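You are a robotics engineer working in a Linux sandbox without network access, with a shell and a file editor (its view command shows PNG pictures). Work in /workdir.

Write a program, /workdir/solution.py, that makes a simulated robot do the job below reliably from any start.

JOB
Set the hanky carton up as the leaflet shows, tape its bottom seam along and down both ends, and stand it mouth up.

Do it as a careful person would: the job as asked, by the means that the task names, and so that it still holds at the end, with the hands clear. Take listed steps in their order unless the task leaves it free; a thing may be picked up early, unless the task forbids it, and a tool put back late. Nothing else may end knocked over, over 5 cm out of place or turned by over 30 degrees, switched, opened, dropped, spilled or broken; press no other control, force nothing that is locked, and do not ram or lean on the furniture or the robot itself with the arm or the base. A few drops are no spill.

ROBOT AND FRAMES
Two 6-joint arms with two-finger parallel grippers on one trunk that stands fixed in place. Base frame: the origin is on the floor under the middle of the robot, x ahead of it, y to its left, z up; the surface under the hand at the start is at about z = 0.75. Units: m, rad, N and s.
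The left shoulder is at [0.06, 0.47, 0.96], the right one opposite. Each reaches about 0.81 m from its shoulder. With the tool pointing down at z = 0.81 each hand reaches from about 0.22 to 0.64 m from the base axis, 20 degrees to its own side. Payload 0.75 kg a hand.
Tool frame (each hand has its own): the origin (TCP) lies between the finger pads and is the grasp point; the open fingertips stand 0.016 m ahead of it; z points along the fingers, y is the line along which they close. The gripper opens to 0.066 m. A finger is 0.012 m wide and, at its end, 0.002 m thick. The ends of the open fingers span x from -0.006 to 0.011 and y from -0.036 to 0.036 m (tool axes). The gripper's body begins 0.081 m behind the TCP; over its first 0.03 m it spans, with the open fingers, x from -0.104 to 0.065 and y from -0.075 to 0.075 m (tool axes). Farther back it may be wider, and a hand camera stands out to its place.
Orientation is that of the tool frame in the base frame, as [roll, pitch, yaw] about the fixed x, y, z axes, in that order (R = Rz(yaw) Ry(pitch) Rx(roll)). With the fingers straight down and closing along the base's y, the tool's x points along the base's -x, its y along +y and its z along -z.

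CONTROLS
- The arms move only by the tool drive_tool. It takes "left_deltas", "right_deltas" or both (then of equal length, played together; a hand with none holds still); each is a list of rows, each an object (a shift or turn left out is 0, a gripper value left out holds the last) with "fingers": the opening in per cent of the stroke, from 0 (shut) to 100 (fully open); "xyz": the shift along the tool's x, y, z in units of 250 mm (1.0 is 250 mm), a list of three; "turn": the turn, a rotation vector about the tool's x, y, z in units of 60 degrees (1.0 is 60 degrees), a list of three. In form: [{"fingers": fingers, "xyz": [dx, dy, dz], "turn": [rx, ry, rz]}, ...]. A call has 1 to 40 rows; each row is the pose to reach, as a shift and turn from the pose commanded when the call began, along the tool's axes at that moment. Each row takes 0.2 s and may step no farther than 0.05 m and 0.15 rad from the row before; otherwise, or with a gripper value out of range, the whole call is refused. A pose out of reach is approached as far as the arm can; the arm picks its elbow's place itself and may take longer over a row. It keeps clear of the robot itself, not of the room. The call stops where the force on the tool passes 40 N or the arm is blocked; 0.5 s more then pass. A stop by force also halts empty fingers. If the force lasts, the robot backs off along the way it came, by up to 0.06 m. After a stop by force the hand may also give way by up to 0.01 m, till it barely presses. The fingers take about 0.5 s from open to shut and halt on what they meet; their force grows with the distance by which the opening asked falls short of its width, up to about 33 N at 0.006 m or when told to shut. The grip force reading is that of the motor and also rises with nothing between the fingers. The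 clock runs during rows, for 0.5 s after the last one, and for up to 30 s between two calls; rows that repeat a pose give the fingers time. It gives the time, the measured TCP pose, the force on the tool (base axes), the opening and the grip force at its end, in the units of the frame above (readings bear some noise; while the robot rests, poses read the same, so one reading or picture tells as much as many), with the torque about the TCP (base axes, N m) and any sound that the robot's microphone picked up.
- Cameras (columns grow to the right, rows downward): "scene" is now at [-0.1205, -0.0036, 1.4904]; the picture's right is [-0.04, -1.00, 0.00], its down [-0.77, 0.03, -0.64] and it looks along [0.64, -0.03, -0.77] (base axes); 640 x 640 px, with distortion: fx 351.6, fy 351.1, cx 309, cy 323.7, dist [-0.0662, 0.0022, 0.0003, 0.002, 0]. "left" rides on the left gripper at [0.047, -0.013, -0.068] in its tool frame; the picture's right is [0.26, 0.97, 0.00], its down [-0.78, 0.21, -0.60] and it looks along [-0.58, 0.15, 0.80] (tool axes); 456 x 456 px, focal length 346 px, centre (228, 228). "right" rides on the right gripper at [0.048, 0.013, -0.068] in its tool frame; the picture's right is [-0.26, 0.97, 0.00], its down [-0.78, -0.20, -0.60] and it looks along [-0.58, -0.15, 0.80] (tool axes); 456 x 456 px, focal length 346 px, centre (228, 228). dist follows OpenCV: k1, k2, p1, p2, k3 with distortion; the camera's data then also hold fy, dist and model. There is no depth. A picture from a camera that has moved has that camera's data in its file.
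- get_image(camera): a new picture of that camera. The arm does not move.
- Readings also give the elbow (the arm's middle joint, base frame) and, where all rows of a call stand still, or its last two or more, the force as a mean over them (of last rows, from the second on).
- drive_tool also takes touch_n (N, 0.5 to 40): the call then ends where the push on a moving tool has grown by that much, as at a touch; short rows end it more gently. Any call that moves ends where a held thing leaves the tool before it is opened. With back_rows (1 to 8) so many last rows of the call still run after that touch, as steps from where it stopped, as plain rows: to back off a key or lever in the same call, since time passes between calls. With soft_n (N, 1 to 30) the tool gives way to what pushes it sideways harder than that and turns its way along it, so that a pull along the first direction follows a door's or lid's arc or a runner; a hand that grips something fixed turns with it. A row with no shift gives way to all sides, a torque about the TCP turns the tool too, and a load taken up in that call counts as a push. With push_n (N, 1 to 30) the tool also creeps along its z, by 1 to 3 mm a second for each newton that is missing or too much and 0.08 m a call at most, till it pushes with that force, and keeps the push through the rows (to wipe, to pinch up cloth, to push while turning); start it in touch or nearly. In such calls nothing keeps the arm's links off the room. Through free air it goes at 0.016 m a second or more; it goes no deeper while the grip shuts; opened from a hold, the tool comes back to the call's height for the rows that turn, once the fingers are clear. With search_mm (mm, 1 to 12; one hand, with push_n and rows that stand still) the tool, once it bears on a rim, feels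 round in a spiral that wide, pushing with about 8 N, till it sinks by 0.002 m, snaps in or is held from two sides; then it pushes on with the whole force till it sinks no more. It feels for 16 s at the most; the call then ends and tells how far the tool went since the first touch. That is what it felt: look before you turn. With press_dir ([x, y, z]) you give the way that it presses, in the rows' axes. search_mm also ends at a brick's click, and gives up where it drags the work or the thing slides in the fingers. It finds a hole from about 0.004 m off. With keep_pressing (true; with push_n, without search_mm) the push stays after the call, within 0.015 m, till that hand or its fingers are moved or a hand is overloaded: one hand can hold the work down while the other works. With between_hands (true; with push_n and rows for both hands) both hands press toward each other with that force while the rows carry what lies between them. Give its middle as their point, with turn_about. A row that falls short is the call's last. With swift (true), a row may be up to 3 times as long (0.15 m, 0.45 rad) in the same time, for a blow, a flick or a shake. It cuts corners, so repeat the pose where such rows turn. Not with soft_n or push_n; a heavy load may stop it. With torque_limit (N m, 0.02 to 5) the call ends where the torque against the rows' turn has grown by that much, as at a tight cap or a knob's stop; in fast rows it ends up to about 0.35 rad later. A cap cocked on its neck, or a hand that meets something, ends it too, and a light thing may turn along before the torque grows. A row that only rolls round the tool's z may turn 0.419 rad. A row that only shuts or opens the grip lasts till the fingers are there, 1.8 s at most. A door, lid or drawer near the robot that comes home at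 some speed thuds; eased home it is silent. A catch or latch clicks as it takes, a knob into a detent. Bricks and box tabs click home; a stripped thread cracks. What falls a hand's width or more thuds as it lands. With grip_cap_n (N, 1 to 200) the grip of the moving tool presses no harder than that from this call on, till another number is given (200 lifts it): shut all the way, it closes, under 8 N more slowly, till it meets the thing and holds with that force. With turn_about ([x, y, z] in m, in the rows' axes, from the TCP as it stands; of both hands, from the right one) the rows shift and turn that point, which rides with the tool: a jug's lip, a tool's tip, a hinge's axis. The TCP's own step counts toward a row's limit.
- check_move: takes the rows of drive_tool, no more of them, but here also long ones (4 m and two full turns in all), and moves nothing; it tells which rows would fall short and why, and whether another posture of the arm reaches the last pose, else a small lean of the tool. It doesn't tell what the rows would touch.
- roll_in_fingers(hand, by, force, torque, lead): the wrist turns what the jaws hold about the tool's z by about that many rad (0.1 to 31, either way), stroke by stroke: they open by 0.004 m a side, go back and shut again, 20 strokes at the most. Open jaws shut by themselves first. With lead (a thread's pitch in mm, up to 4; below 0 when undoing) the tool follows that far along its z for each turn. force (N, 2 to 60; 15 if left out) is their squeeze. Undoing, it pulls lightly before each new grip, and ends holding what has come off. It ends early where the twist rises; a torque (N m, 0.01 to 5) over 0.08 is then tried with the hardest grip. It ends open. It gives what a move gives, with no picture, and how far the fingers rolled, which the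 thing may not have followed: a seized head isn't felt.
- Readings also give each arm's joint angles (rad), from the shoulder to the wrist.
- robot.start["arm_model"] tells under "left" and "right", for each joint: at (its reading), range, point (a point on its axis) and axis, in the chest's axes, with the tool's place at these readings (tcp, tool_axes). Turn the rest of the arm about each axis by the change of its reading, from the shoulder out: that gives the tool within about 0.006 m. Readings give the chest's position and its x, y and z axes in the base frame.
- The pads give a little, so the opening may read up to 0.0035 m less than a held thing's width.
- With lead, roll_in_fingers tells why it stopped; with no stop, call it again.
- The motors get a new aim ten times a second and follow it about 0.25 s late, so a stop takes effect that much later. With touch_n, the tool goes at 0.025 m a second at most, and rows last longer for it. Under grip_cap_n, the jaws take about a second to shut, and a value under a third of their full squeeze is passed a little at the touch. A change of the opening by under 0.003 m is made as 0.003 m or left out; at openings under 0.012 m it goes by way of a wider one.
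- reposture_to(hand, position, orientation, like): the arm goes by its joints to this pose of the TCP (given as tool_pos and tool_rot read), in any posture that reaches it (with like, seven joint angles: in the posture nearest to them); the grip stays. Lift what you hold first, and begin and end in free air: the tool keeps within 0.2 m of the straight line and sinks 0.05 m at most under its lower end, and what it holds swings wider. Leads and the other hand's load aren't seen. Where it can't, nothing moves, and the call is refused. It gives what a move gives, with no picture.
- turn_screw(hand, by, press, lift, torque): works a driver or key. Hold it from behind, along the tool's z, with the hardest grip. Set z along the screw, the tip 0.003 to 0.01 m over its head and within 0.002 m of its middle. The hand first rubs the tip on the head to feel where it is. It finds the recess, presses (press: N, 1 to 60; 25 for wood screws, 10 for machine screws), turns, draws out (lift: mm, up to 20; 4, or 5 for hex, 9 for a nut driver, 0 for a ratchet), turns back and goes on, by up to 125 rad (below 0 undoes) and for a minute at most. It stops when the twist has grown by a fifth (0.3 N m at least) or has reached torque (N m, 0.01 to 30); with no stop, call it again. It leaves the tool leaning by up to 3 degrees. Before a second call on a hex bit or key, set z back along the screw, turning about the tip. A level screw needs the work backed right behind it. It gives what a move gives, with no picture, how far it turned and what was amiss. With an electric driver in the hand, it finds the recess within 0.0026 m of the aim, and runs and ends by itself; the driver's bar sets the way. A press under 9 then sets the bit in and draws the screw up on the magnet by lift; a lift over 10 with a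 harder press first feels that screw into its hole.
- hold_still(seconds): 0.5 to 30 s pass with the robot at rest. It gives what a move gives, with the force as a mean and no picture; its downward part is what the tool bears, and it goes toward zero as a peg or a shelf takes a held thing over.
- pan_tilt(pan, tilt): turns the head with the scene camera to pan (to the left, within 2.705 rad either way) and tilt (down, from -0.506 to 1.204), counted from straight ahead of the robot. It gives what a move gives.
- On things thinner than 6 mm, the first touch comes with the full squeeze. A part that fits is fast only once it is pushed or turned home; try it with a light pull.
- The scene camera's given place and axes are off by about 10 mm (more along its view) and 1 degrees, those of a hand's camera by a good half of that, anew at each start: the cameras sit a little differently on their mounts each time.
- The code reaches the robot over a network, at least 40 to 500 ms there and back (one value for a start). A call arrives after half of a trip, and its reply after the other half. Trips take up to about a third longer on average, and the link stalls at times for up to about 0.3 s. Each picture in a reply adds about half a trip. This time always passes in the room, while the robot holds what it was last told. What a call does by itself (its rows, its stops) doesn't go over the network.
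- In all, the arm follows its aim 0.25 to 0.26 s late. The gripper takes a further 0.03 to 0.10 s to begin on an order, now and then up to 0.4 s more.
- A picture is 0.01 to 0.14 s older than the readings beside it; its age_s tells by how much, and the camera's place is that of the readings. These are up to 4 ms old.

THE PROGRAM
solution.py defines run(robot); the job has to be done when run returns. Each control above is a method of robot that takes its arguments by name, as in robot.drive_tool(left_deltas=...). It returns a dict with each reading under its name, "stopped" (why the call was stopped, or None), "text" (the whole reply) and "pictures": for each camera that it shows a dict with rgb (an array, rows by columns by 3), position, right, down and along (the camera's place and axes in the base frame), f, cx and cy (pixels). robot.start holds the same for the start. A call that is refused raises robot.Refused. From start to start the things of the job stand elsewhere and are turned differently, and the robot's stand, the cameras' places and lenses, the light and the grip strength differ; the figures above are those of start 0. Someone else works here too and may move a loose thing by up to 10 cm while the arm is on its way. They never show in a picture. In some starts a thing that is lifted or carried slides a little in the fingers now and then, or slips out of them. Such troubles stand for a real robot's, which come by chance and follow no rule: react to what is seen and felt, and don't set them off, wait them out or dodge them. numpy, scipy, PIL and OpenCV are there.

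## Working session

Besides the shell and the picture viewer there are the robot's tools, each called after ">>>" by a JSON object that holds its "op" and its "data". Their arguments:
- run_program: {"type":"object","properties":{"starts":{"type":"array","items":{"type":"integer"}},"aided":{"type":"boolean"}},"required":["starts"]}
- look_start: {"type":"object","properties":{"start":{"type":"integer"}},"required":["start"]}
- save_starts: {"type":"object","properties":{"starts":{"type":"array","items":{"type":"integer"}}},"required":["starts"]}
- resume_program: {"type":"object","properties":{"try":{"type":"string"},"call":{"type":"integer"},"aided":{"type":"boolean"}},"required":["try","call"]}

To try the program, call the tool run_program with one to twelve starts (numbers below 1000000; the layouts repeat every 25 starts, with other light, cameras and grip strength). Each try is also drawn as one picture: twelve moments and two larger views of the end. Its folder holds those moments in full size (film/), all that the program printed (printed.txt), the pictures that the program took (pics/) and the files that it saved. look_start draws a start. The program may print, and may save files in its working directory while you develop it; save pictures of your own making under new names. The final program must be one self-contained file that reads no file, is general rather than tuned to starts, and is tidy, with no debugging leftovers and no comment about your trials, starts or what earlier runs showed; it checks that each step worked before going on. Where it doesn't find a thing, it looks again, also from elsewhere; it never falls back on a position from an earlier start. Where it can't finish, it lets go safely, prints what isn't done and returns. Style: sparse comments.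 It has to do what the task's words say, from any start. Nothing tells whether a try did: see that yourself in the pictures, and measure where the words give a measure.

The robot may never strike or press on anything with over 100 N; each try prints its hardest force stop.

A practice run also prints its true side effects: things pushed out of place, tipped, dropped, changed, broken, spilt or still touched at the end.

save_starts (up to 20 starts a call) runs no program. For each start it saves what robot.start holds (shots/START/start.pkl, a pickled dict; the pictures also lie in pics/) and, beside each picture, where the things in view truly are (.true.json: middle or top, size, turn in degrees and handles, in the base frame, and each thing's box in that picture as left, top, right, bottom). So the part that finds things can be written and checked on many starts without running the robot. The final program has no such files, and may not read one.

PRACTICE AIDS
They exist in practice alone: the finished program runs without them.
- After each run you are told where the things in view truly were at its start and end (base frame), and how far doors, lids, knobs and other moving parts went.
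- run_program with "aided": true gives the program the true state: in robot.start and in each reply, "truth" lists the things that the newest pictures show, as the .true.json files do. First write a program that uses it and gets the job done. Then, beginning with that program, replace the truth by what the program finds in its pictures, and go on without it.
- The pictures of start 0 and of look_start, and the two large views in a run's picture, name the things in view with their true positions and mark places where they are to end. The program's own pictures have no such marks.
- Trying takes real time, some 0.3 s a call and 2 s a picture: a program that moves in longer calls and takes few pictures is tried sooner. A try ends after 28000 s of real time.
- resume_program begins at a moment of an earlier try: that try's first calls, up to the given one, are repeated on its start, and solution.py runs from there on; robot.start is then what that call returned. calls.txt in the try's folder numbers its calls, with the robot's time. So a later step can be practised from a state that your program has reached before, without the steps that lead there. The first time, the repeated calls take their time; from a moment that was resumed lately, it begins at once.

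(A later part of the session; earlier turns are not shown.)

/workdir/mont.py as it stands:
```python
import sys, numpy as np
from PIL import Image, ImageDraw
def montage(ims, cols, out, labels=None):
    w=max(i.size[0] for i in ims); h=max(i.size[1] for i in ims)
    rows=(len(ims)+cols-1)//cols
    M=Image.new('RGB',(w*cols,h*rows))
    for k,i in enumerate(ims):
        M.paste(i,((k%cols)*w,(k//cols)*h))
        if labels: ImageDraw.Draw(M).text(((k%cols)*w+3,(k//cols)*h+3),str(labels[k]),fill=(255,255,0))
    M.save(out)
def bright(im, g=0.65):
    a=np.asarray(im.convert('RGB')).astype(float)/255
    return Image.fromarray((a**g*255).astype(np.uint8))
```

```bash
cd /workdir && ls && cat f/00_head.py
```

```text
__pycache__
ba.py
build.py
design.py
f
fitk.py
fitm.py
lst.py
m
mk.sh
mock.py
mont.py
ov.py
pics
runs
shots
show.py
solution.py
src
start0
t.py
v
vis.py
import itertools

import cv2
import numpy as np
from scipy.optimize import least_squares
from scipy.sparse import coo_matrix
from scipy.sparse.csgraph import connected_components
from scipy.spatial.transform import Rotation

X, Y, Z = np.eye(3)
HANDS = ('left', 'right')
SIDE = {'left': -1, 'right': 1}
TABLE = 0.75
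OPEN = 0.066
TIP = 0.016
SHOULDER = {'left': np.array([0.06, 0.47, 0.96]), 'right': np.array([0.06, -0.47, 0.96])}
LIMITS = np.array([[-3.05, 3.05], [-1.81, 1.22], [0.2, 3.1], [-3.05, 3.05], [-1.83, 2.19], [-3.05, 3.05]])
CHAIN = ((2, (0, 0, 0)), (1, (0.06, 0, 0.3)), (1, (0, 0, 0.2)), (2, (0, 0, 0.1)), (1, (0, 0, 0.105)), (2, (0, 0, 0.095)))
rad = np.radians
norm = np.linalg.norm


class Trouble(Exception):
    pass


# ---------------------------------------------------------------- geometry

def unit(v):
    return np.asarray(v, float) / norm(v)


def rot(v):
    return cv2.Rodrigues(np.array(v, float))[0]


def rvec(R):
    return Rotation.from_matrix(R).as_rotvec()


def wrap(a):
    return (a + np.pi) % (2 * np.pi) - np.pi


def heading(a):
    return np.array([np.cos(a), np.sin(a), 0])


def frame(z, x):
    z = unit(z)
    x = unit(x - z * (z @ x))
    return np.array([x, np.cross(z, x), z]).T


def fk(hand, q):
    p, R, points, axes = SHOULDER[hand], np.eye(3), [], []
    for (axis, link), angle in zip(CHAIN, q):
        a = Z * SIDE[hand] if axis == 2 else Y
        points.append(p)
        axes.append(R @ a)
        R = R @ rot(a * angle)
        p = p + R @ link
    return p, R, np.cross(axes[:3], p - np.array(points[:3])).T


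def postures(hand, p, R):
    """Both wrist solutions for a tool pose, and the reach that is left."""
    s, upper, crook = SIDE[hand], np.hypot(0.06, 0.3), np.arctan2(0.06, 0.3)
    w = p - 0.2 * R[:, 2] - SHOULDER[hand]
    bend = np.arccos(np.clip((w @ w - upper ** 2 - 0.09) / (0.6 * upper), -1, 1))
    waist = np.arctan2(w[1], w[0])
    lift = np.arctan2(np.hypot(w[0], w[1]), w[2]) - np.arctan2(0.3 * np.sin(bend), upper + 0.3 * np.cos(bend)) - crook
    M = (rot(Z * waist) @ rot(Y * (lift + bend + crook))).T @ R
    a, b, c = s * np.arctan2(M[1, 2], M[0, 2]), np.arccos(np.clip(M[2, 2], -1, 1)), s * np.arctan2(M[2, 1], -M[2, 0])
    arm = [s * waist, lift, bend + crook]
    return np.array([arm + [a, b, c], arm + [wrap(a + np.pi), -b, wrap(c + np.pi)]]), upper + 0.3 - norm(w)


def ik(hand, p, R, near):
    return min(postures(hand, p, R)[0], key=lambda q: np.abs(wrap(q - near))[3:] @ [3, 1, 1])


def allowed(q, margin=0.08):
    return np.all(q > LIMITS[:, 0] + margin) and np.all(q < LIMITS[:, 1] - margin)


def between(a, b, step=0.04, turn=0.12, n=None):
    shift, spin = b[0] - a[0], rvec(b[1] @ a[1].T)
    n = n or int(max(1, np.ceil(norm(shift) / step), np.ceil(norm(spin) / turn)))
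    return [(a[0] + shift * k / n, rot(spin * k / n) @ a[1]) for k in range(1, n + 1)]


# ---------------------------------------------------------------- cameras

class View:
    """A picture with its camera; R's columns are right, down and along."""

    def __init__(self, data, name, q=None):
        self.name, self.q, self.rgb = name, q, np.asarray(data['rgb'], np.uint8)
        self.K = np.array([[data['f'], 0, data['cx'] - 0.5], [0, data.get('fy', data['f']), data['cy'] - 0.5], [0, 0, 1]])
        self.dist = np.array(data.get('dist', np.zeros(5)), float)
        self.p = self.told_p = np.array(data['position'], float)
        self.R = self.told_R = Rotation.from_matrix(np.array([data[k] for k in ('right', 'down', 'along')]).T).as_matrix()

    def correct(self, error):
        p, R = self.told_p, self.told_R
        if self.q is not None:
            p0, R0, _ = fk(self.name, self.q)
            p1, R1, _ = fk(self.name, self.q + error[6:])
            p, R = p1 + R1 @ R0.T @ (p - p0), R1 @ R0.T @ R
        self.p, self.R = p + R @ error[:3], R @ rot(error[3:6])
        return self

    def local_rays(self, uv):
        xy = cv2.undistortPoints(np.array(uv, float).reshape(-1, 1, 2), self.K, self.dist)[:, 0]
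        rays = np.c_[xy, np.ones(len(xy))]
        return rays / norm(rays, axis=1, keepdims=True)

    def project(self, points):
        d = (np.asarray(points) - self.p) @ self.R
        depth = np.maximum(d[..., 2], 0.4 * norm(d, axis=-1))
        x, y = d[..., 0] / depth, d[..., 1] / depth
        k1, k2, p1, p2, k3 = self.dist
        r = x * x + y * y
        s = 1 + r * (k1 + r * (k2 + r * k3))
        x, y = x * s + 2 * p1 * x * y + p2 * (r + 2 * x * x), y * s + p1 * (r + 2 * y * y) + 2 * p2 * x * y
        uv = np.stack([self.K[0, 0] * x + self.K[0, 2], self.K[1, 1] * y + self.K[1, 2]], -1)
        return np.where((depth == d[..., 2])[..., None], uv, -1e4)


def finger_mask(views):
    """True where a hand's own open fingers don't hide the room."""
    bright = np.percentile([v.rgb.max(2) for v in views], 75, axis=0)
    return cv2.erode((bright > 0.62 * np.median(bright)).astype(np.uint8), np.ones((15, 15)))


def features(view, mask):
    grey = cv2.GaussianBlur(cv2.cvtColor(view.rgb, cv2.COLOR_RGB2GRAY), (0, 0), 0.6)
    grey = np.clip(grey * (200 / np.percentile(grey, 95)), 0, 255).astype(np.uint8)
    points, codes = cv2.SIFT_create(1500, contrastThreshold=0.015).detectAndCompute(grey, mask)
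    if len(points) < 2:
        return np.zeros((0, 3)), None
    return view.local_rays(np.array([k.pt for k in points]) - 0.25), np.sqrt(codes / codes.sum(1, keepdims=True))


def tracks(views):
    """Spots seen in several views: for each sighting its view, its spot and its ray."""
    masks = {h: finger_mask([v for v in views if v.name == h]) for h in HANDS}
    found = [features(v, masks.get(v.name)) for v in views]
    first = np.cumsum([0] + [len(rays) for rays, _ in found])
    links = [np.zeros((2, 0), int)]
    for i, j in itertools.combinations([k for k, f in enumerate(found) if len(f[0]) > 20], 2):
        likeness = found[i][1] @ found[j][1].T
        second, best = np.sqrt(np.maximum(2 - 2 * np.partition(likeness, -2, axis=1)[:, -2:], 0)).T
        a = np.flatnonzero(best < 0.75 * second)
        b = likeness.argmax(1)[a]
        if len(a) >= 12:
            u, w = found[i][0][a], found[j][0][b]
            _, good = cv2.findEssentialMat(u[:, :2] / u[:, 2:], w[:, :2] / w[:, 2:], np.eye(3), cv2.RANSAC, 0.999, 0.003)
            if good is not None and np.count_nonzero(good) >= 10:
                links.append(np.array([a + first[i], b + first[j]])[:, good.ravel() > 0])
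    links = np.hstack(links)
    spot = connected_components(coo_matrix((np.ones(links.shape[1]), links), (first[-1],) * 2), directed=False)[1]
    view = np.repeat(np.arange(len(views)), np.diff(first))
    _, which, count = np.unique(spot * len(views) + view, return_inverse=True, return_counts=True)
    keep = count[which] == 1
    keep &= np.bincount(spot, keep)[spot] >= 3
    return view[keep], np.unique(spot[keep], return_inverse=True)[1], np.vstack([f[0] for f in found])[keep]


def fit_errors(views):
    """Joint offsets and camera mount errors that make all views of the room agree."""
    view, spot, local = tracks(views)
    gather = coo_matrix((np.ones(len(spot)), (spot, np.arange(len(spot))))).tocsr()
    mount = [0.005] * 3 + [0.008] * 3
    spread = np.r_[np.tile(mount + [0.025, 0.002, 0.002, 0.06, 0.035, 0.04], 2), [0.01] * 3 + [0.02] * 3]
    split = lambda x: {'left': x[:12], 'right': x[12:24], 'scene': x[24:]}

    def misses(x, weight):
        for v in views:
            v.correct(split(x)[v.name])
        eyes = np.array([v.p for v in views])[view]
        rays = np.einsum('nij,nj->ni', np.array([v.R for v in views])[view], local)
        M = (np.eye(3) - rays[:, :, None] * rays[:, None]) * weight[:, None, None]
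        A = (gather @ M.reshape(-1, 9)).reshape(-1, 3, 3) + 1e-9 * np.eye(3)
        d = np.linalg.solve(A, (gather @ np.einsum('nij,nj->ni', M, eyes))[..., None])[spot, :, 0] - eyes
        far = np.maximum((d * rays).sum(1), 0.01)
        return 350 * np.cross(rays, d) / far[:, None], far

    x, weight = np.zeros(30), np.ones(len(spot))
    for scale in np.maximum(25 * 0.72 ** np.arange(18), 0.6):
        for _ in range(2):
            e, far = misses(x, weight)
            trust = (far > 0.08) / (1 + (e ** 2).sum(1) / scale ** 2) + 1e-6
            weight = trust / np.maximum(far, 0.08) ** 2
        e = misses(x, weight)[0].ravel()
        J = np.array([misses(x + d, weight)[0].ravel() - e for d in 1e-6 * np.eye(30)]).T / 1e-6
        weighted = J.T * np.repeat(trust, 3) / (2 * scale) ** 2
        H = weighted @ J + np.diag(spread ** -2)
        x = x - np.linalg.solve(H, weighted @ e + x / spread ** 2)
    agree = np.bincount(view, norm(misses(x, weight)[0], axis=1) < 1, len(views))
    return split(x), agree, split(np.sqrt(np.diag(np.linalg.inv(H))))
```

```bash
cd /workdir && cat f/10_rig.py f/50_open.py f/dev.py m/a.py build.py
```

```text
# ---------------------------------------------------------------- the robot

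SURVEY = {'left': [[0.4, 0.3, 1.4, 0.6, 1.4, 0.3], [0.8, -0.1, 2.2, 1.0, 0.5, 0.1], [0.8, -0.4, 2.3, -0.9, 0.4, 0.6],
                   [0.9, 0.1, 1.4, -1.0, 1.6, -0.2], [1.2, -0.1, 2.0, -1.1, 1.2, -0.9], [1.0, 0.0, 1.6, -0.9, 0.9, -1.9],
                   [0.5, -0.8, 2.3, -0.5, 0.4, -2.4], [0.2, 0.0, 1.4, 0.9, 1.7, -0.4]],
          'right': [[1.1, -0.4, 2.2, -0.4, 0.6, 1.4], [0.9, -0.05, 2.1, -0.3, 0.6, 1.0], [1.0, 0.0, 1.8, -1.1, 0.9, -1.9],
                    [0.2, -0.9, 2.4, 0.0, 0.4, -1.6], [0.3, 0.4, 1.3, 0.6, 1.6, -0.6], [0.7, -0.1, 2.3, 2.1, 0.7, -0.8],
                    [0.5, 0.4, 2.0, 2.3, 1.4, -0.4], [0.1, 0.2, 2.5, 2.1, 1.2, 0.4]]}
PARKED = np.array([0.15, -0.05, 1.45, 0.3, 1.5, 0.0])


def displaced(hand, pose, q, offsets):
    p0, R0, _ = fk(hand, q)
    p1, R1, _ = fk(hand, q + offsets)
    return pose[0] + p1 - p0, R1 @ R0.T @ pose[1]


def thinned(hand, path):
    """Tool poses along a fine joint path, one for each row."""
    poses, out, last = [fk(hand, q)[:2] for q in path], [], 0
    for k in range(1, len(path) - 1):
        a, b = poses[last], poses[k + 1]
        if norm(b[0] - a[0]) > 0.04 or norm(rvec(b[1] @ a[1].T)) > 0.13 or np.abs(path[k + 1] - path[last]).max() > 0.18:
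            out.append(poses[k])
            last = k
    return out + poses[-1:]


class Rig:
    """Both arms, moved and read in true base coordinates."""

    def __init__(self, robot):
        self.robot, self.reply = robot, robot.start
        self.error = {'left': np.zeros(12), 'right': np.zeros(12), 'scene': np.zeros(6)}
        self.sent = {h: self.told(h) for h in HANDS}
        self.aim = {h: self.pose(h) for h in HANDS}
        self.trim = {h: np.zeros(3) for h in HANDS}

    def told(self, hand):
        return np.array(self.reply[hand + '_tool_pos']), Rotation.from_euler('xyz', self.reply[hand + '_tool_rot']).as_matrix()

    def told_joints(self, hand):
        return np.delete(self.reply[hand + '_joint angles'], 2)

    def joints(self, hand):
        return self.told_joints(hand) + self.error[hand][6:]

    def pose(self, hand):
        return displaced(hand, self.told(hand), self.told_joints(hand), self.error[hand][6:])

    def force(self, hand):
        return np.array(self.reply[hand + '_force'])

    def width(self, hand):
        return self.reply[hand + '_width']

    def look(self, camera):
        data = self.robot.get_image(camera=camera)['pictures'][camera]
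        return View(data, camera, self.told_joints(camera) if camera in HANDS else None).correct(self.error[camera])

    def wait(self, seconds):
        self.reply = self.robot.hold_still(seconds=seconds)

    def drive(self, paths, grip=None, **options):
        """Plays a list of poses for each hand; False if the arms did not get through it."""
        n, told = max(map(len, paths.values())), {}
        for h, path in paths.items():
            q, told[h] = self.joints(h), [self.sent[h]]
            for p, R in path + path[-1:] * (n - len(path)):
                q = ik(h, p + self.trim[h], R, q)
                told[h].append(displaced(h, (p + self.trim[h], R), q, -self.error[h][6:]))
        rows = {h: [] for h in paths}
        for k in range(n):
            parts = max(len(between(*told[h][k:k + 2], 0.048, 0.145)) for h in paths)
            for h in paths:
                rows[h] += between(*told[h][k:k + 2], n=parts)
        for k in range(0, len(next(iter(rows.values()))), 40):
            if not self.send({h: r[k:k + 40] for h, r in rows.items()}, grip, options):
                for h in paths:
                    self.aim[h], self.trim[h] = self.pose(h), self.sent[h][0] - self.told(h)[0]
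                return False
        self.aim.update({h: path[-1] for h, path in paths.items()})
        return True

    def send(self, rows, grip, options):
        deltas = {}
        for h, poses in rows.items():
            p0, R0 = self.sent[h]
            width = grip.get(h) if isinstance(grip, dict) else grip
            fingers = {} if width is None else {'fingers': float(np.clip(100 * width / OPEN, 0, 100))}
            deltas[h + '_deltas'] = [{'xyz': ((p - p0) @ R0 / 0.25).tolist(), 'turn': (rvec(R0.T @ R) / rad(60)).tolist(), **fingers}
                                     for p, R in poses]
        self.reply = self.robot.drive_tool(**deltas, **options)
        short = 'out of reach' in self.reply['text']
        for h, poses in rows.items():
            if not short and not self.reply['stopped']:
                self.sent[h] = poses[-1]
            elif 'touch_n' in options and not short:
                line = [s for a, b in zip([self.sent[h]] + poses, poses) for s in between(a, b, 0.001)]
                self.sent[h] = min(line, key=lambda s: norm(s[0] - self.told(h)[0]))
            else:
                self.sent[h] = self.told(h)
        return not short and not self.reply['stopped']

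    def move(self, ways, grip=None, step=0.04, passes=0, slack=0.05, **options):
        """Straight moves through the given poses, the hands in step; the soft joints' lag is trimmed out, up to slack."""
        ways = {h: [self.aim[h]] + (w if isinstance(w, list) else [w]) for h, w in ways.items()}
        paths = {h: [] for h in ways}
        for k in range(max(map(len, ways.values())) - 1):
            legs = {h: (w[min(k, len(w) - 1)], w[min(k + 1, len(w) - 1)]) for h, w in ways.items()}
            n = max(len(between(*leg, step)) for leg in legs.values())
            for h, leg in legs.items():
                paths[h] += between(*leg, n=n)
        while self.drive(paths, grip, **options):
            lag = {h: self.aim[h][0] - self.pose(h)[0] for h in ways}
            for h in ways:
                trim = self.trim[h] + 0.7 * lag[h]
                self.trim[h] = trim * min(1, slack / (norm(trim) + 1e-9))
            passes -= 1
            if passes < 0 or max(map(norm, lag.values())) < 0.002:
                return True
            paths = {h: [self.aim[h]] for h in ways}
        return False

    def by(self, hand, shift):
        return self.aim[hand][0] + shift, self.aim[hand][1]

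    def relax(self, *hands):
        for h in hands:
            self.aim[h], self.trim[h] = self.pose(h), np.zeros(3)

    def grip(self, hand, width, **options):
        self.reply = self.robot.drive_tool(**{hand + '_deltas': [{'fingers': 100 * width / OPEN}]}, **options)
        return self.width(hand)

    def posture(self, hand, pose, bend=None):
        """The joints for a pose that are nearest to the present ones; bend picks the wrist's side."""
        now = self.joints(hand)
        return min(postures(hand, *pose)[0], key=lambda q: np.abs(q - now)[3:] @ [2.5, 1, 0.7] + 20 * (not allowed(q))
                   + 10 * (bend is not None and bend * q[4] < 0))

    def swing(self, goals, grip=None, via=None):
        """Free moves to postures or poses: the wrist goes by its joints, the tool along a line through the via points."""
        paths, ends = {}, {}
        for h, goal in goals.items():
            start = ik(h, *self.aim[h], self.joints(h))
            ends[h] = self.posture(h, goal) if isinstance(goal, tuple) else np.array(goal, float)
            line = np.array([self.aim[h][0], *(via or {}).get(h, []), fk(h, ends[h])[0]])
            gone = np.r_[0, np.cumsum(norm(np.diff(line, axis=0), axis=1) + 1e-6)]
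            q, fine = start, [start]
            for t in np.linspace(0, 1, 161)[1:-1]:
                q = np.r_[q[:3], (start + t * (ends[h] - start))[3:]]
                for _ in range(2):
                    p, _, J = fk(h, q)
                    q[:3] += J.T @ np.linalg.solve(J @ J.T + 1e-4 * np.eye(3), [np.interp(t * gone[-1], gone, c) for c in line.T] - p)
                fine.append(q)
            paths[h], self.trim[h] = thinned(h, fine + [ends[h]]), np.zeros(3)
        self.drive(paths, grip)
        if self.reply['stopped']:
            raise Trouble('an arm met something on its way')
        for h, q in ends.items():
            if np.abs(self.joints(h) - q).max() > 0.6 or norm(self.pose(h)[0] - paths[h][-1][0]) > 0.04:
                self.reposture(h, q)

    def reposture(self, hand, q):
        told = q - self.error[hand][6:]
        p, R, _ = fk(hand, told)
        self.reply = self.robot.reposture_to(hand=hand, position=p.tolist(), like=np.insert(told, 2, 0).tolist(),
                                             orientation=Rotation.from_matrix(R).as_euler('xyz').tolist())
        self.sent[hand], self.aim[hand], self.trim[hand] = (p, R), fk(hand, q)[:2], np.zeros(3)

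    def park(self, *hands):
        self.swing({h: PARKED for h in hands}, via={h: [np.r_[self.aim[h][0][:2], max(1.06, self.aim[h][0][2])]] for h in hands})

    def calibrate(self):
        self.reply = self.robot.pan_tilt(pan=-0.1, tilt=0.9)
        views = []
        for left, right in zip(*SURVEY.values()):
            self.swing({'left': left, 'right': right}, OPEN)
            views += [self.look(h) for h in HANDS]
        self.park(*HANDS)
        views.append(self.look('scene'))
        self.error, agree, doubt = fit_errors(views)
        self.relax(*HANDS)
        return views


# ---------------------------------------------------------------- opening the tube

LONG, SHORT, HIGH, FLAP = 0.21, 0.14, 0.11, 0.07


def tool(tip, R, point=(0, 0, TIP)):
    return tip - R @ point, R


def diagonal(angle):
    return np.sqrt(LONG ** 2 + SHORT ** 2 + 2 * LONG * SHORT * np.cos(angle))


def squeeze_open(rig, centre, u):
    """Squeezes the two folds together until the tube is bent past square, so that it springs back to square."""
    edge = (-0.006, 0, 0.013)

    def hands(span, height, tilts):
        return {h: tool(centre + SIDE[h] * u * span / 2 + Z * z, frame(-Z - SIDE[h] * u * np.tan(rad(t)), SIDE[h] * u), edge)
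                for h, z, t in zip(HANDS, height, tilts)}

    def span():
        ends = [p + R @ edge for p, R in map(rig.pose, HANDS)]
        return norm(ends[1] - ends[0])

    rig.swing(hands(0.39, (0.06, 0.06), (11, 11)), OPEN)
    rig.move(hands(0.39, (0.025, 0.025), (11, 11)), passes=1)
    rig.look('scene')
    rig.move(hands(0.38, (0.004, 0.005), (11, 11)), step=0.01, passes=2)
    rig.move(hands(0.355, (0.004, 0.005), (11, 11)), step=0.01, passes=1)
    for _ in range(3):
        rig.move(hands(0.33, (0.004, 0.005), (11, 11)), step=0.005, slack=0.09)
    for z in (0.02, 0.045):
        rig.move(hands(0.335, (z, z + 0.01), (11, 14)), step=0.006, slack=0.09)
    rig.look('scene')
    for _ in range(24):
        now = span()
        goal = max(now - 0.03, 0.14)
        angle = np.arccos(np.clip((goal ** 2 - LONG ** 2 - SHORT ** 2) / (2 * LONG * SHORT), -1, 1))
        depth = LONG * SHORT * np.sin(angle) / goal
        opened = np.clip((0.34 - now) / 0.17, 0, 1)
        rig.move(hands(goal, (max(0.045, depth - 0.015 * opened), depth + 0.015), (11 + 37 * opened, 14 + 14 * opened)), step=0.006, slack=0.09)
        log('span', span())
        if span() < 0.158:
            break
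    rig.look('scene')
    for span_, z in ((0.19, (0.105, 0.14)), (0.22, (0.075, 0.125)), (0.25, (0.06, 0.12)), (0.29, (0.06, 0.12))):
        rig.move(hands(span_, z, (48, 28)), step=0.008, slack=0.09)
    rig.relax(*HANDS)
    rig.move({h: rig.by(h, SIDE[h] * 0.05 * u + 0.04 * Z) for h in HANDS})


import pickle, builtins, sys
np.set_printoptions(precision=3, suppress=True, linewidth=200)
_log = open('log.txt', 'w'); TRUTH = {}; SNAP = {}; VIEWS = []; RIG = [None]; QUIET = [False]; NOTE = {}
def log(*a): builtins.print(*a, file=_log, flush=True)
def mm(v): return '[' + ' '.join(f'{x*1000:.0f}' for x in v) + ']'
class Spy:
    def __init__(s, robot, n): s.r = robot; s.n = n; s.start = robot.start; s.Refused = robot.Refused; s.note(robot.start)
    def note(s, r):
        for t in r.get('truth', None) or []: TRUTH[t['name']] = t
    def __getattr__(s, name):
        def call(**k):
            g = RIG[0]
            if g: SNAP[s.n] = pickle.dumps((g.error, g.sent, g.aim, g.trim, NOTE, TRUTH))
            s.n += 1; r = getattr(s.r, name)(**k); s.note(r)
            extra = [l for l in r['text'].split('\n') if not l.startswith(('time_s', 'left_', 'right_', 'chest', 'head')) and 'joints allow' not in l and 'stops so far' not in l]
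            if name != 'get_image' and (extra or r['stopped']): log('  !!', s.n, name, ' | '.join(e[:60 if 'touch_n' in k else 260] for e in extra))
            return r
        return call
def angles():
    d = {n.replace('hanky carton ', '').replace('bottom', 'B').replace('top', 'T').replace(' flap', '').replace(' ', ''): t['now'] for n, t in TRUTH.items() if 'hanky' in n and 'now' in t}
    t = TRUTH.get('hanky carton')
    if not t: return ''
    return f"W={d.get('leftwall',0):.0f} " + ' '.join(f'{k[0]+k[-1]}={d[k]:.0f}' for k in sorted(d, key=lambda k: k[-1] + k[0]) if abs(d[k]) > 2 and 'wall' not in k) + f" {mm(t['centre'])} {t['yaw']:.0f}/{t['tilt']}"
def state(g, hands, tag):
    if not QUIET[0]: log(g.robot.n, f"{g.reply['time_s']:.0f}s", tag, *[f"{h[0]}{mm(g.pose(h)[0])} e{mm(g.pose(h)[0]-g.aim[h][0])} F{mm(g.force(h)/1000)}" + (f' w{g.width(h)*1000:.0f}' if tag != 'm' else '') for h in hands], angles())
def _wrap(name, hands, tag):
    f = getattr(Rig, name)
    def w(g, *a, **k):
        r = f(g, *a, **k); state(g, hands(a), tag); return r
    setattr(Rig, name, w)
_wrap('move', lambda a: a[0], 'm'); _wrap('swing', lambda a: a[0], 'sw'); _wrap('grip', lambda a: a[:1], 'g'); _wrap('wait', lambda a: [], 'wait')
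_look = Rig.look
def look(g, cam):
    v = _look(g, cam); VIEWS.append((g.robot.n, dict(v.__dict__), dict(TRUTH), {h: (g.pose(h), g.width(h)) for h in HANDS})); return v
Rig.look = look
_init = Rig.__init__
def init(g, robot):
    _init(g, Spy(robot, RESUME[0] if RESUME else 0)); RIG[0] = g
    if RESUME:
        g.error, g.sent, g.aim, g.trim, n, t = pickle.loads(RESUME[1]); NOTE.update(n); TRUTH.update({**t, **TRUTH})
Rig.__init__ = init
def true_box():
    t = TRUTH['hanky carton']; u = heading(rad(t['yaw']))
    return (np.array(t['centre']) + TRUTH['hanky carton back wall']['centre']) / 2, u, np.cross(Z, u)
def run(robot):
    try: main(robot)
    finally:
        g = RIG[0]; SNAP[g.robot.n] = pickle.dumps((g.error, g.sent, g.aim, g.trim, NOTE, TRUTH))
        pickle.dump(SNAP, open('snap.pkl', 'wb')); pickle.dump(VIEWS, open('views.pkl', 'wb'))
def main(robot):
    g=Rig(robot); QUIET[0]=True; g.calibrate(); QUIET[0]=False
    log({k:(mm(e[:3]),np.degrees(e[3:]).round(1)) for k,e in g.error.items()})
    g.look('scene')
    t=TRUTH['hanky carton']; u=heading(rad(t['yaw'])); c=np.array(t['centre'])+0.07*u; c[2]=TABLE
    squeeze_open(g,c,u)
    g.park(*HANDS); g.look('scene'); g.wait(2)
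import sys,glob,pickle,py_compile
# build.py main.py [try call]
src=''.join(open(f).read() for f in sorted(glob.glob('f/[0-8]*.py')))
res=None
if len(sys.argv)>2:
    res=(int(sys.argv[3]),pickle.load(open(glob.glob(f'runs/{sys.argv[2]}*')[0]+'/snap.pkl','rb'))[int(sys.argv[3])])
open('solution.py','w').write(src+f'\nRESUME={res!r}\n'+open('f/dev.py').read()+'\n'+open(sys.argv[1]).read()); py_compile.compile('solution.py',doraise=True)
```

>>> {"op": "run_program", "data": {"starts": [6], "aided": true}}

```text
start 6: the program ran to its end; ended at 97 s after 62 calls; force stops 1, the hardest at 42 N; side effects: none; picture: runs/019_start6/film.png
truly, at the start (base frame, m): hanky carton middle [0.466, 0.077, 0.751], turned -97.0 degrees; hanky carton left bottom flap middle [0.384, 0.123, 0.757], turned to 0.0 degrees (shut 90.0, open 0.0); hanky carton back bottom flap middle [0.359, -0.05, 0.76], turned to 0.0 degrees (shut 90.0, open 0.0); hanky carton front bottom flap middle [0.377, 0.089, 0.751], turned to 0.0 degrees (shut 90.0, open 0.0); hanky carton left wall middle [0.471, 0.112, 0.757], turned to 2.0 degrees (shut 90.0, open 0.0); hanky carton back wall middle [0.449, -0.062, 0.76], turned to 178.0 degrees (shut 90.0, open 0.0); hanky carton left top flap middle [0.557, 0.101, 0.757], turned to 0.0 degrees (shut 90.0, open 0.0); hanky carton back top flap middle [0.538, -0.073, 0.76], turned to 0.0 degrees (shut 90.0, open 0.0); blue tape gun middle [0.466, -0.352, 0.779], turned 8.0 degrees; marker pen middle [0.605, 0.375, 0.759], turned 7.0 degrees; new tape roll middle [0.605, 0.465, 0.774], turned -90.0 degrees
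truly, at the end (base frame, m): blue tape gun middle [0.466, -0.352, 0.779], turned 8.0 degrees; marker pen middle [0.605, 0.375, 0.759], turned 7.0 degrees; new tape roll middle [0.605, 0.465, 0.774], turned -90.0 degrees; hanky carton left bottom flap middle [0.391, 0.117, 0.757], turned to 0.4 degrees (shut 90.0, open 0.0); hanky carton left wall middle [0.477, 0.108, 0.757], turned to 2.0 degrees (shut 90.0, open 0.0); hanky carton right top flap middle [0.541, -0.11, 0.754], turned to 0.3 degrees (shut 90.0, open 0.0)
truly, parts that move: hanky carton left bottom flap turns from 90 (shut) to 0 (open) degrees: 0 at the start, 0 to 0.4 on the way, 0.4 at the end; hanky carton back bottom flap turns from 90 (shut) to 0 (open) degrees: 0 at the start, 0 to 0.4 on the way, 0.4 at the end; hanky carton front bottom flap turns from 90 (shut) to 0 (open) degrees: 0 at the start, -0.1 to 0.1 on the way, -0.1 at the end; hanky carton left wall turns from 90 (shut) to 0 (open) degrees: 2 at the start, 2 to 2 on the way, 2 at the end; hanky carton back wall turns from 90 (shut) to 0 (open) degrees: 178 at the start, 178 to 178 on the way, 178 at the end; hanky carton left top flap turns from 90 (shut) to 0 (open) degrees: 0 at the start, -0.5 to 0 on the way, -0.5 at the end; hanky carton back top flap turns from 90 (shut) to 0 (open) degrees: 0 at the start, 0 to 0 on the way, -0 at the end; hanky carton front top flap turns from 90 (shut) to 0 (open) degrees: 0 at the start, 0 to 0.9 on the way, 0.9 at the end
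```

```bash
cd /workdir && cat runs/019_start6/log.txt; cat runs/019_start6/printed.txt | tail -20; cat show.py
```

```text
{'left': ('[3 4 -7]', array([-0. ,  0.5,  0.3,  2.2,  0.1, -0.2, -5.2, -2. ,  1.1])), 'right': ('[4 5 -5]', array([ 0.4, -0.9, -0.7, -0.2,  0.1, -0.3, -0.7,  1.1, -2.5])), 'scene': ('[-6 -2 -5]', array([ 1. , -0.1,  1.1]))}
29 55s sw l[480 210 824] e[-2 1 2] F[-3 2 1] w66 r[434 -196 824] e[1 -2 2] F[-2 -1 1] w66 W=2  [466 77 751] -97/0
31 57s m l[483 208 789] e[1 -2 3] F[-0 0 1] r[433 -194 788] e[1 0 1] F[2 0 2] W=2  [466 77 751] -97/0
35 60s m l[484 206 769] e[2 1 3] F[-2 3 20] r[432 -191 768] e[-1 -2 2] F[-15 -12 21] W=2  [466 77 751] -97/0
  !! 36 drive_tool stopped in row 2 (right hand): the force on the tool passed its limit at 42 N (the readings are from after the stop); the commanded pose is now the measured one
36 61s m l[484 206 769] e[0 0 0] F[-2 2 6] r[433 -189 770] e[0 0 0] F[-2 -2 8] W=2  [466 77 751] -97/0
37 63s m l[483 188 769] e[4 8 3] F[-4 4 2] r[438 -174 768] e[2 -9 2] F[-6 -8 6] W=2  [466 77 751] -97/0
38 64s m l[484 187 769] e[6 8 3] F[-3 7 6] r[439 -173 768] e[3 -9 1] F[-13 -14 14] W=2  [466 77 751] -97/0
39 65s m l[486 188 769] e[7 8 3] F[-1 9 11] r[439 -173 768] e[3 -9 1] F[-15 -19 18] W=2  [466 77 751] -97/0
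40 67s m l[485 190 769] e[6 7 -12] F[4 7 1] r[438 -171 774] e[2 -3 -18] F[3 -7 -2] W=2  [466 77 751] -97/0
41 68s m l[476 189 793] e[-3 7 -14] F[3 8 -5] r[434 -171 808] e[-1 -4 -8] F[-0 -8 -3] W=2  [466 77 751] -97/0
43 70s m l[482 191 824] e[4 18 -11] F[2 14 -5] r[443 -169 844] e[6 -11 -5] F[-2 -14 -1] W=2  [466 77 751] -97/0
span 0.3463372214387331
44 71s m l[488 190 836] e[11 17 1] F[-0 20 -2] r[444 -170 846] e[7 -12 -3] F[-1 -18 -2] W=2  [466 77 751] -97/0
span 0.34687703192194597
45 72s m l[490 190 838] e[13 17 4] F[1 21 -3] r[445 -171 846] e[8 -12 -3] F[-2 -20 -2] W=2  [466 77 751] -97/0
span 0.3476446489023137
  !! 46 drive_tool stopped in row 1 (left hand): the arm was blocked (hand on something outside); the commanded pose is now the measured one
46 73s m l[494 189 838] e[0 0 0] F[2 -1 -0] r[447 -172 848] e[0 0 0] F[2 1 0] W=2  [466 77 751] -97/0
span 0.34795690374913846
47 75s m l[475 176 826] e[-2 2 -7] F[5 -3 -2] r[436 -159 838] e[-1 -0 -9] F[4 3 -1] W=2  [466 77 751] -97/0
span 0.3208212220246492
48 76s m l[472 163 845] e[-4 2 -8] F[0 -0 -2] r[436 -148 864] e[-3 -2 -6] F[2 1 -2] W=2  [466 77 751] -97/0
span 0.29605513588432014
49 78s m l[473 150 864] e[-2 0 -2] F[2 -1 -2] r[439 -136 882] e[-1 -1 -3] F[1 1 -1] W=2  [466 77 751] -97/0
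span 0.26877809429698263
50 79s m l[474 135 877] e[1 -2 2] F[4 -2 -1] r[443 -121 899] e[1 0 1] F[-1 -1 -1] W=2  [466 77 751] -97/0
span 0.23819566306694412
51 81s m l[474 121 884] e[3 -2 3] F[5 -3 -0] r[444 -105 911] e[0 1 4] F[-1 -1 -1] W=2  [466 77 751] -97/0
span 0.20739645718877867
52 82s m l[471 107 889] e[1 -1 6] F[4 -1 -0] r[446 -92 921] e[0 -1 8] F[-3 -1 -0] W=2  [466 77 751] -97/0
span 0.17961664493584953
53 83s m l[471 94 893] e[2 -1 12] F[1 -0 1] r[447 -78 917] e[-0 -0 3] F[-4 -2 -0] W=2  [466 77 751] -97/0
span 0.15054383932633944
55 85s m l[471 115 863] e[0 -1 4] F[1 -0 2] r[445 -95 889] e[0 3 -9] F[4 3 -2] W=2  [466 77 751] -97/0
56 86s m l[473 129 831] e[0 -1 1] F[1 0 2] r[443 -112 881] e[-0 1 -2] F[4 3 -1] W=2  [466 77 751] -97/0
57 88s m l[476 144 815] e[2 -1 0] F[1 -1 2] r[440 -127 879] e[-0 1 1] F[5 3 -1] W=2  [466 77 751] -97/0
58 89s m l[475 166 805] e[-2 1 -9] F[3 -0 -1] r[438 -147 880] e[-1 0 1] F[4 3 -1] W=2  [466 77 751] -97/0
59 90s m l[481 215 841] e[0 -1 -5] F[5 -0 -3] r[431 -195 915] e[-0 2 -4] F[4 2 -0] W=2  [466 77 751] -97/0
60 94s sw l[436 353 1127] e[2 -1 -1] F[4 1 2] w66 r[435 -355 1119] e[1 -1 -9] F[1 0 -1] w63 W=2  [466 77 751] -97/0
62 97s wait W=2  [466 77 751] -97/0
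import sys,glob
from mont import *
# usage: show.py run pattern cols size [first last]
run=sorted(glob.glob('runs/*'))[-1] if sys.argv[1]=='last' else glob.glob(f'runs/{sys.argv[1]}*')[0]
fs=[f for f in sorted(glob.glob(f'{run}/pics/*.png')) if not f.split('/')[-1].startswith('000') and (sys.argv[2]=='all' or any(k in f.split('/')[-1] for k in sys.argv[2].split(',')))]
cols=int(sys.argv[3]); S=int(sys.argv[4])
if len(sys.argv)>5: fs=fs[int(sys.argv[5]):(int(sys.argv[6]) if len(sys.argv)>6 else None)]
import json
ims=[]
for f in fs:
    im=bright(Image.open(f))
    if 'scene' in f:
        import vis, numpy as np
        c=vis.load(f); x,y=vis.proj(c,np.array([0.42,0,0.9])); r=int(c['f']*0.42); im=im.crop((int(x)-r,int(y)-r,int(x)+r,int(y)+r))
    else: im=im.rotate(180)
    ims.append(im.resize((S,S),Image.LANCZOS))
montage(ims,cols,'v/a.png',[f.split('/')[-1][:-4] for f in fs]); print(run,len(fs))
```

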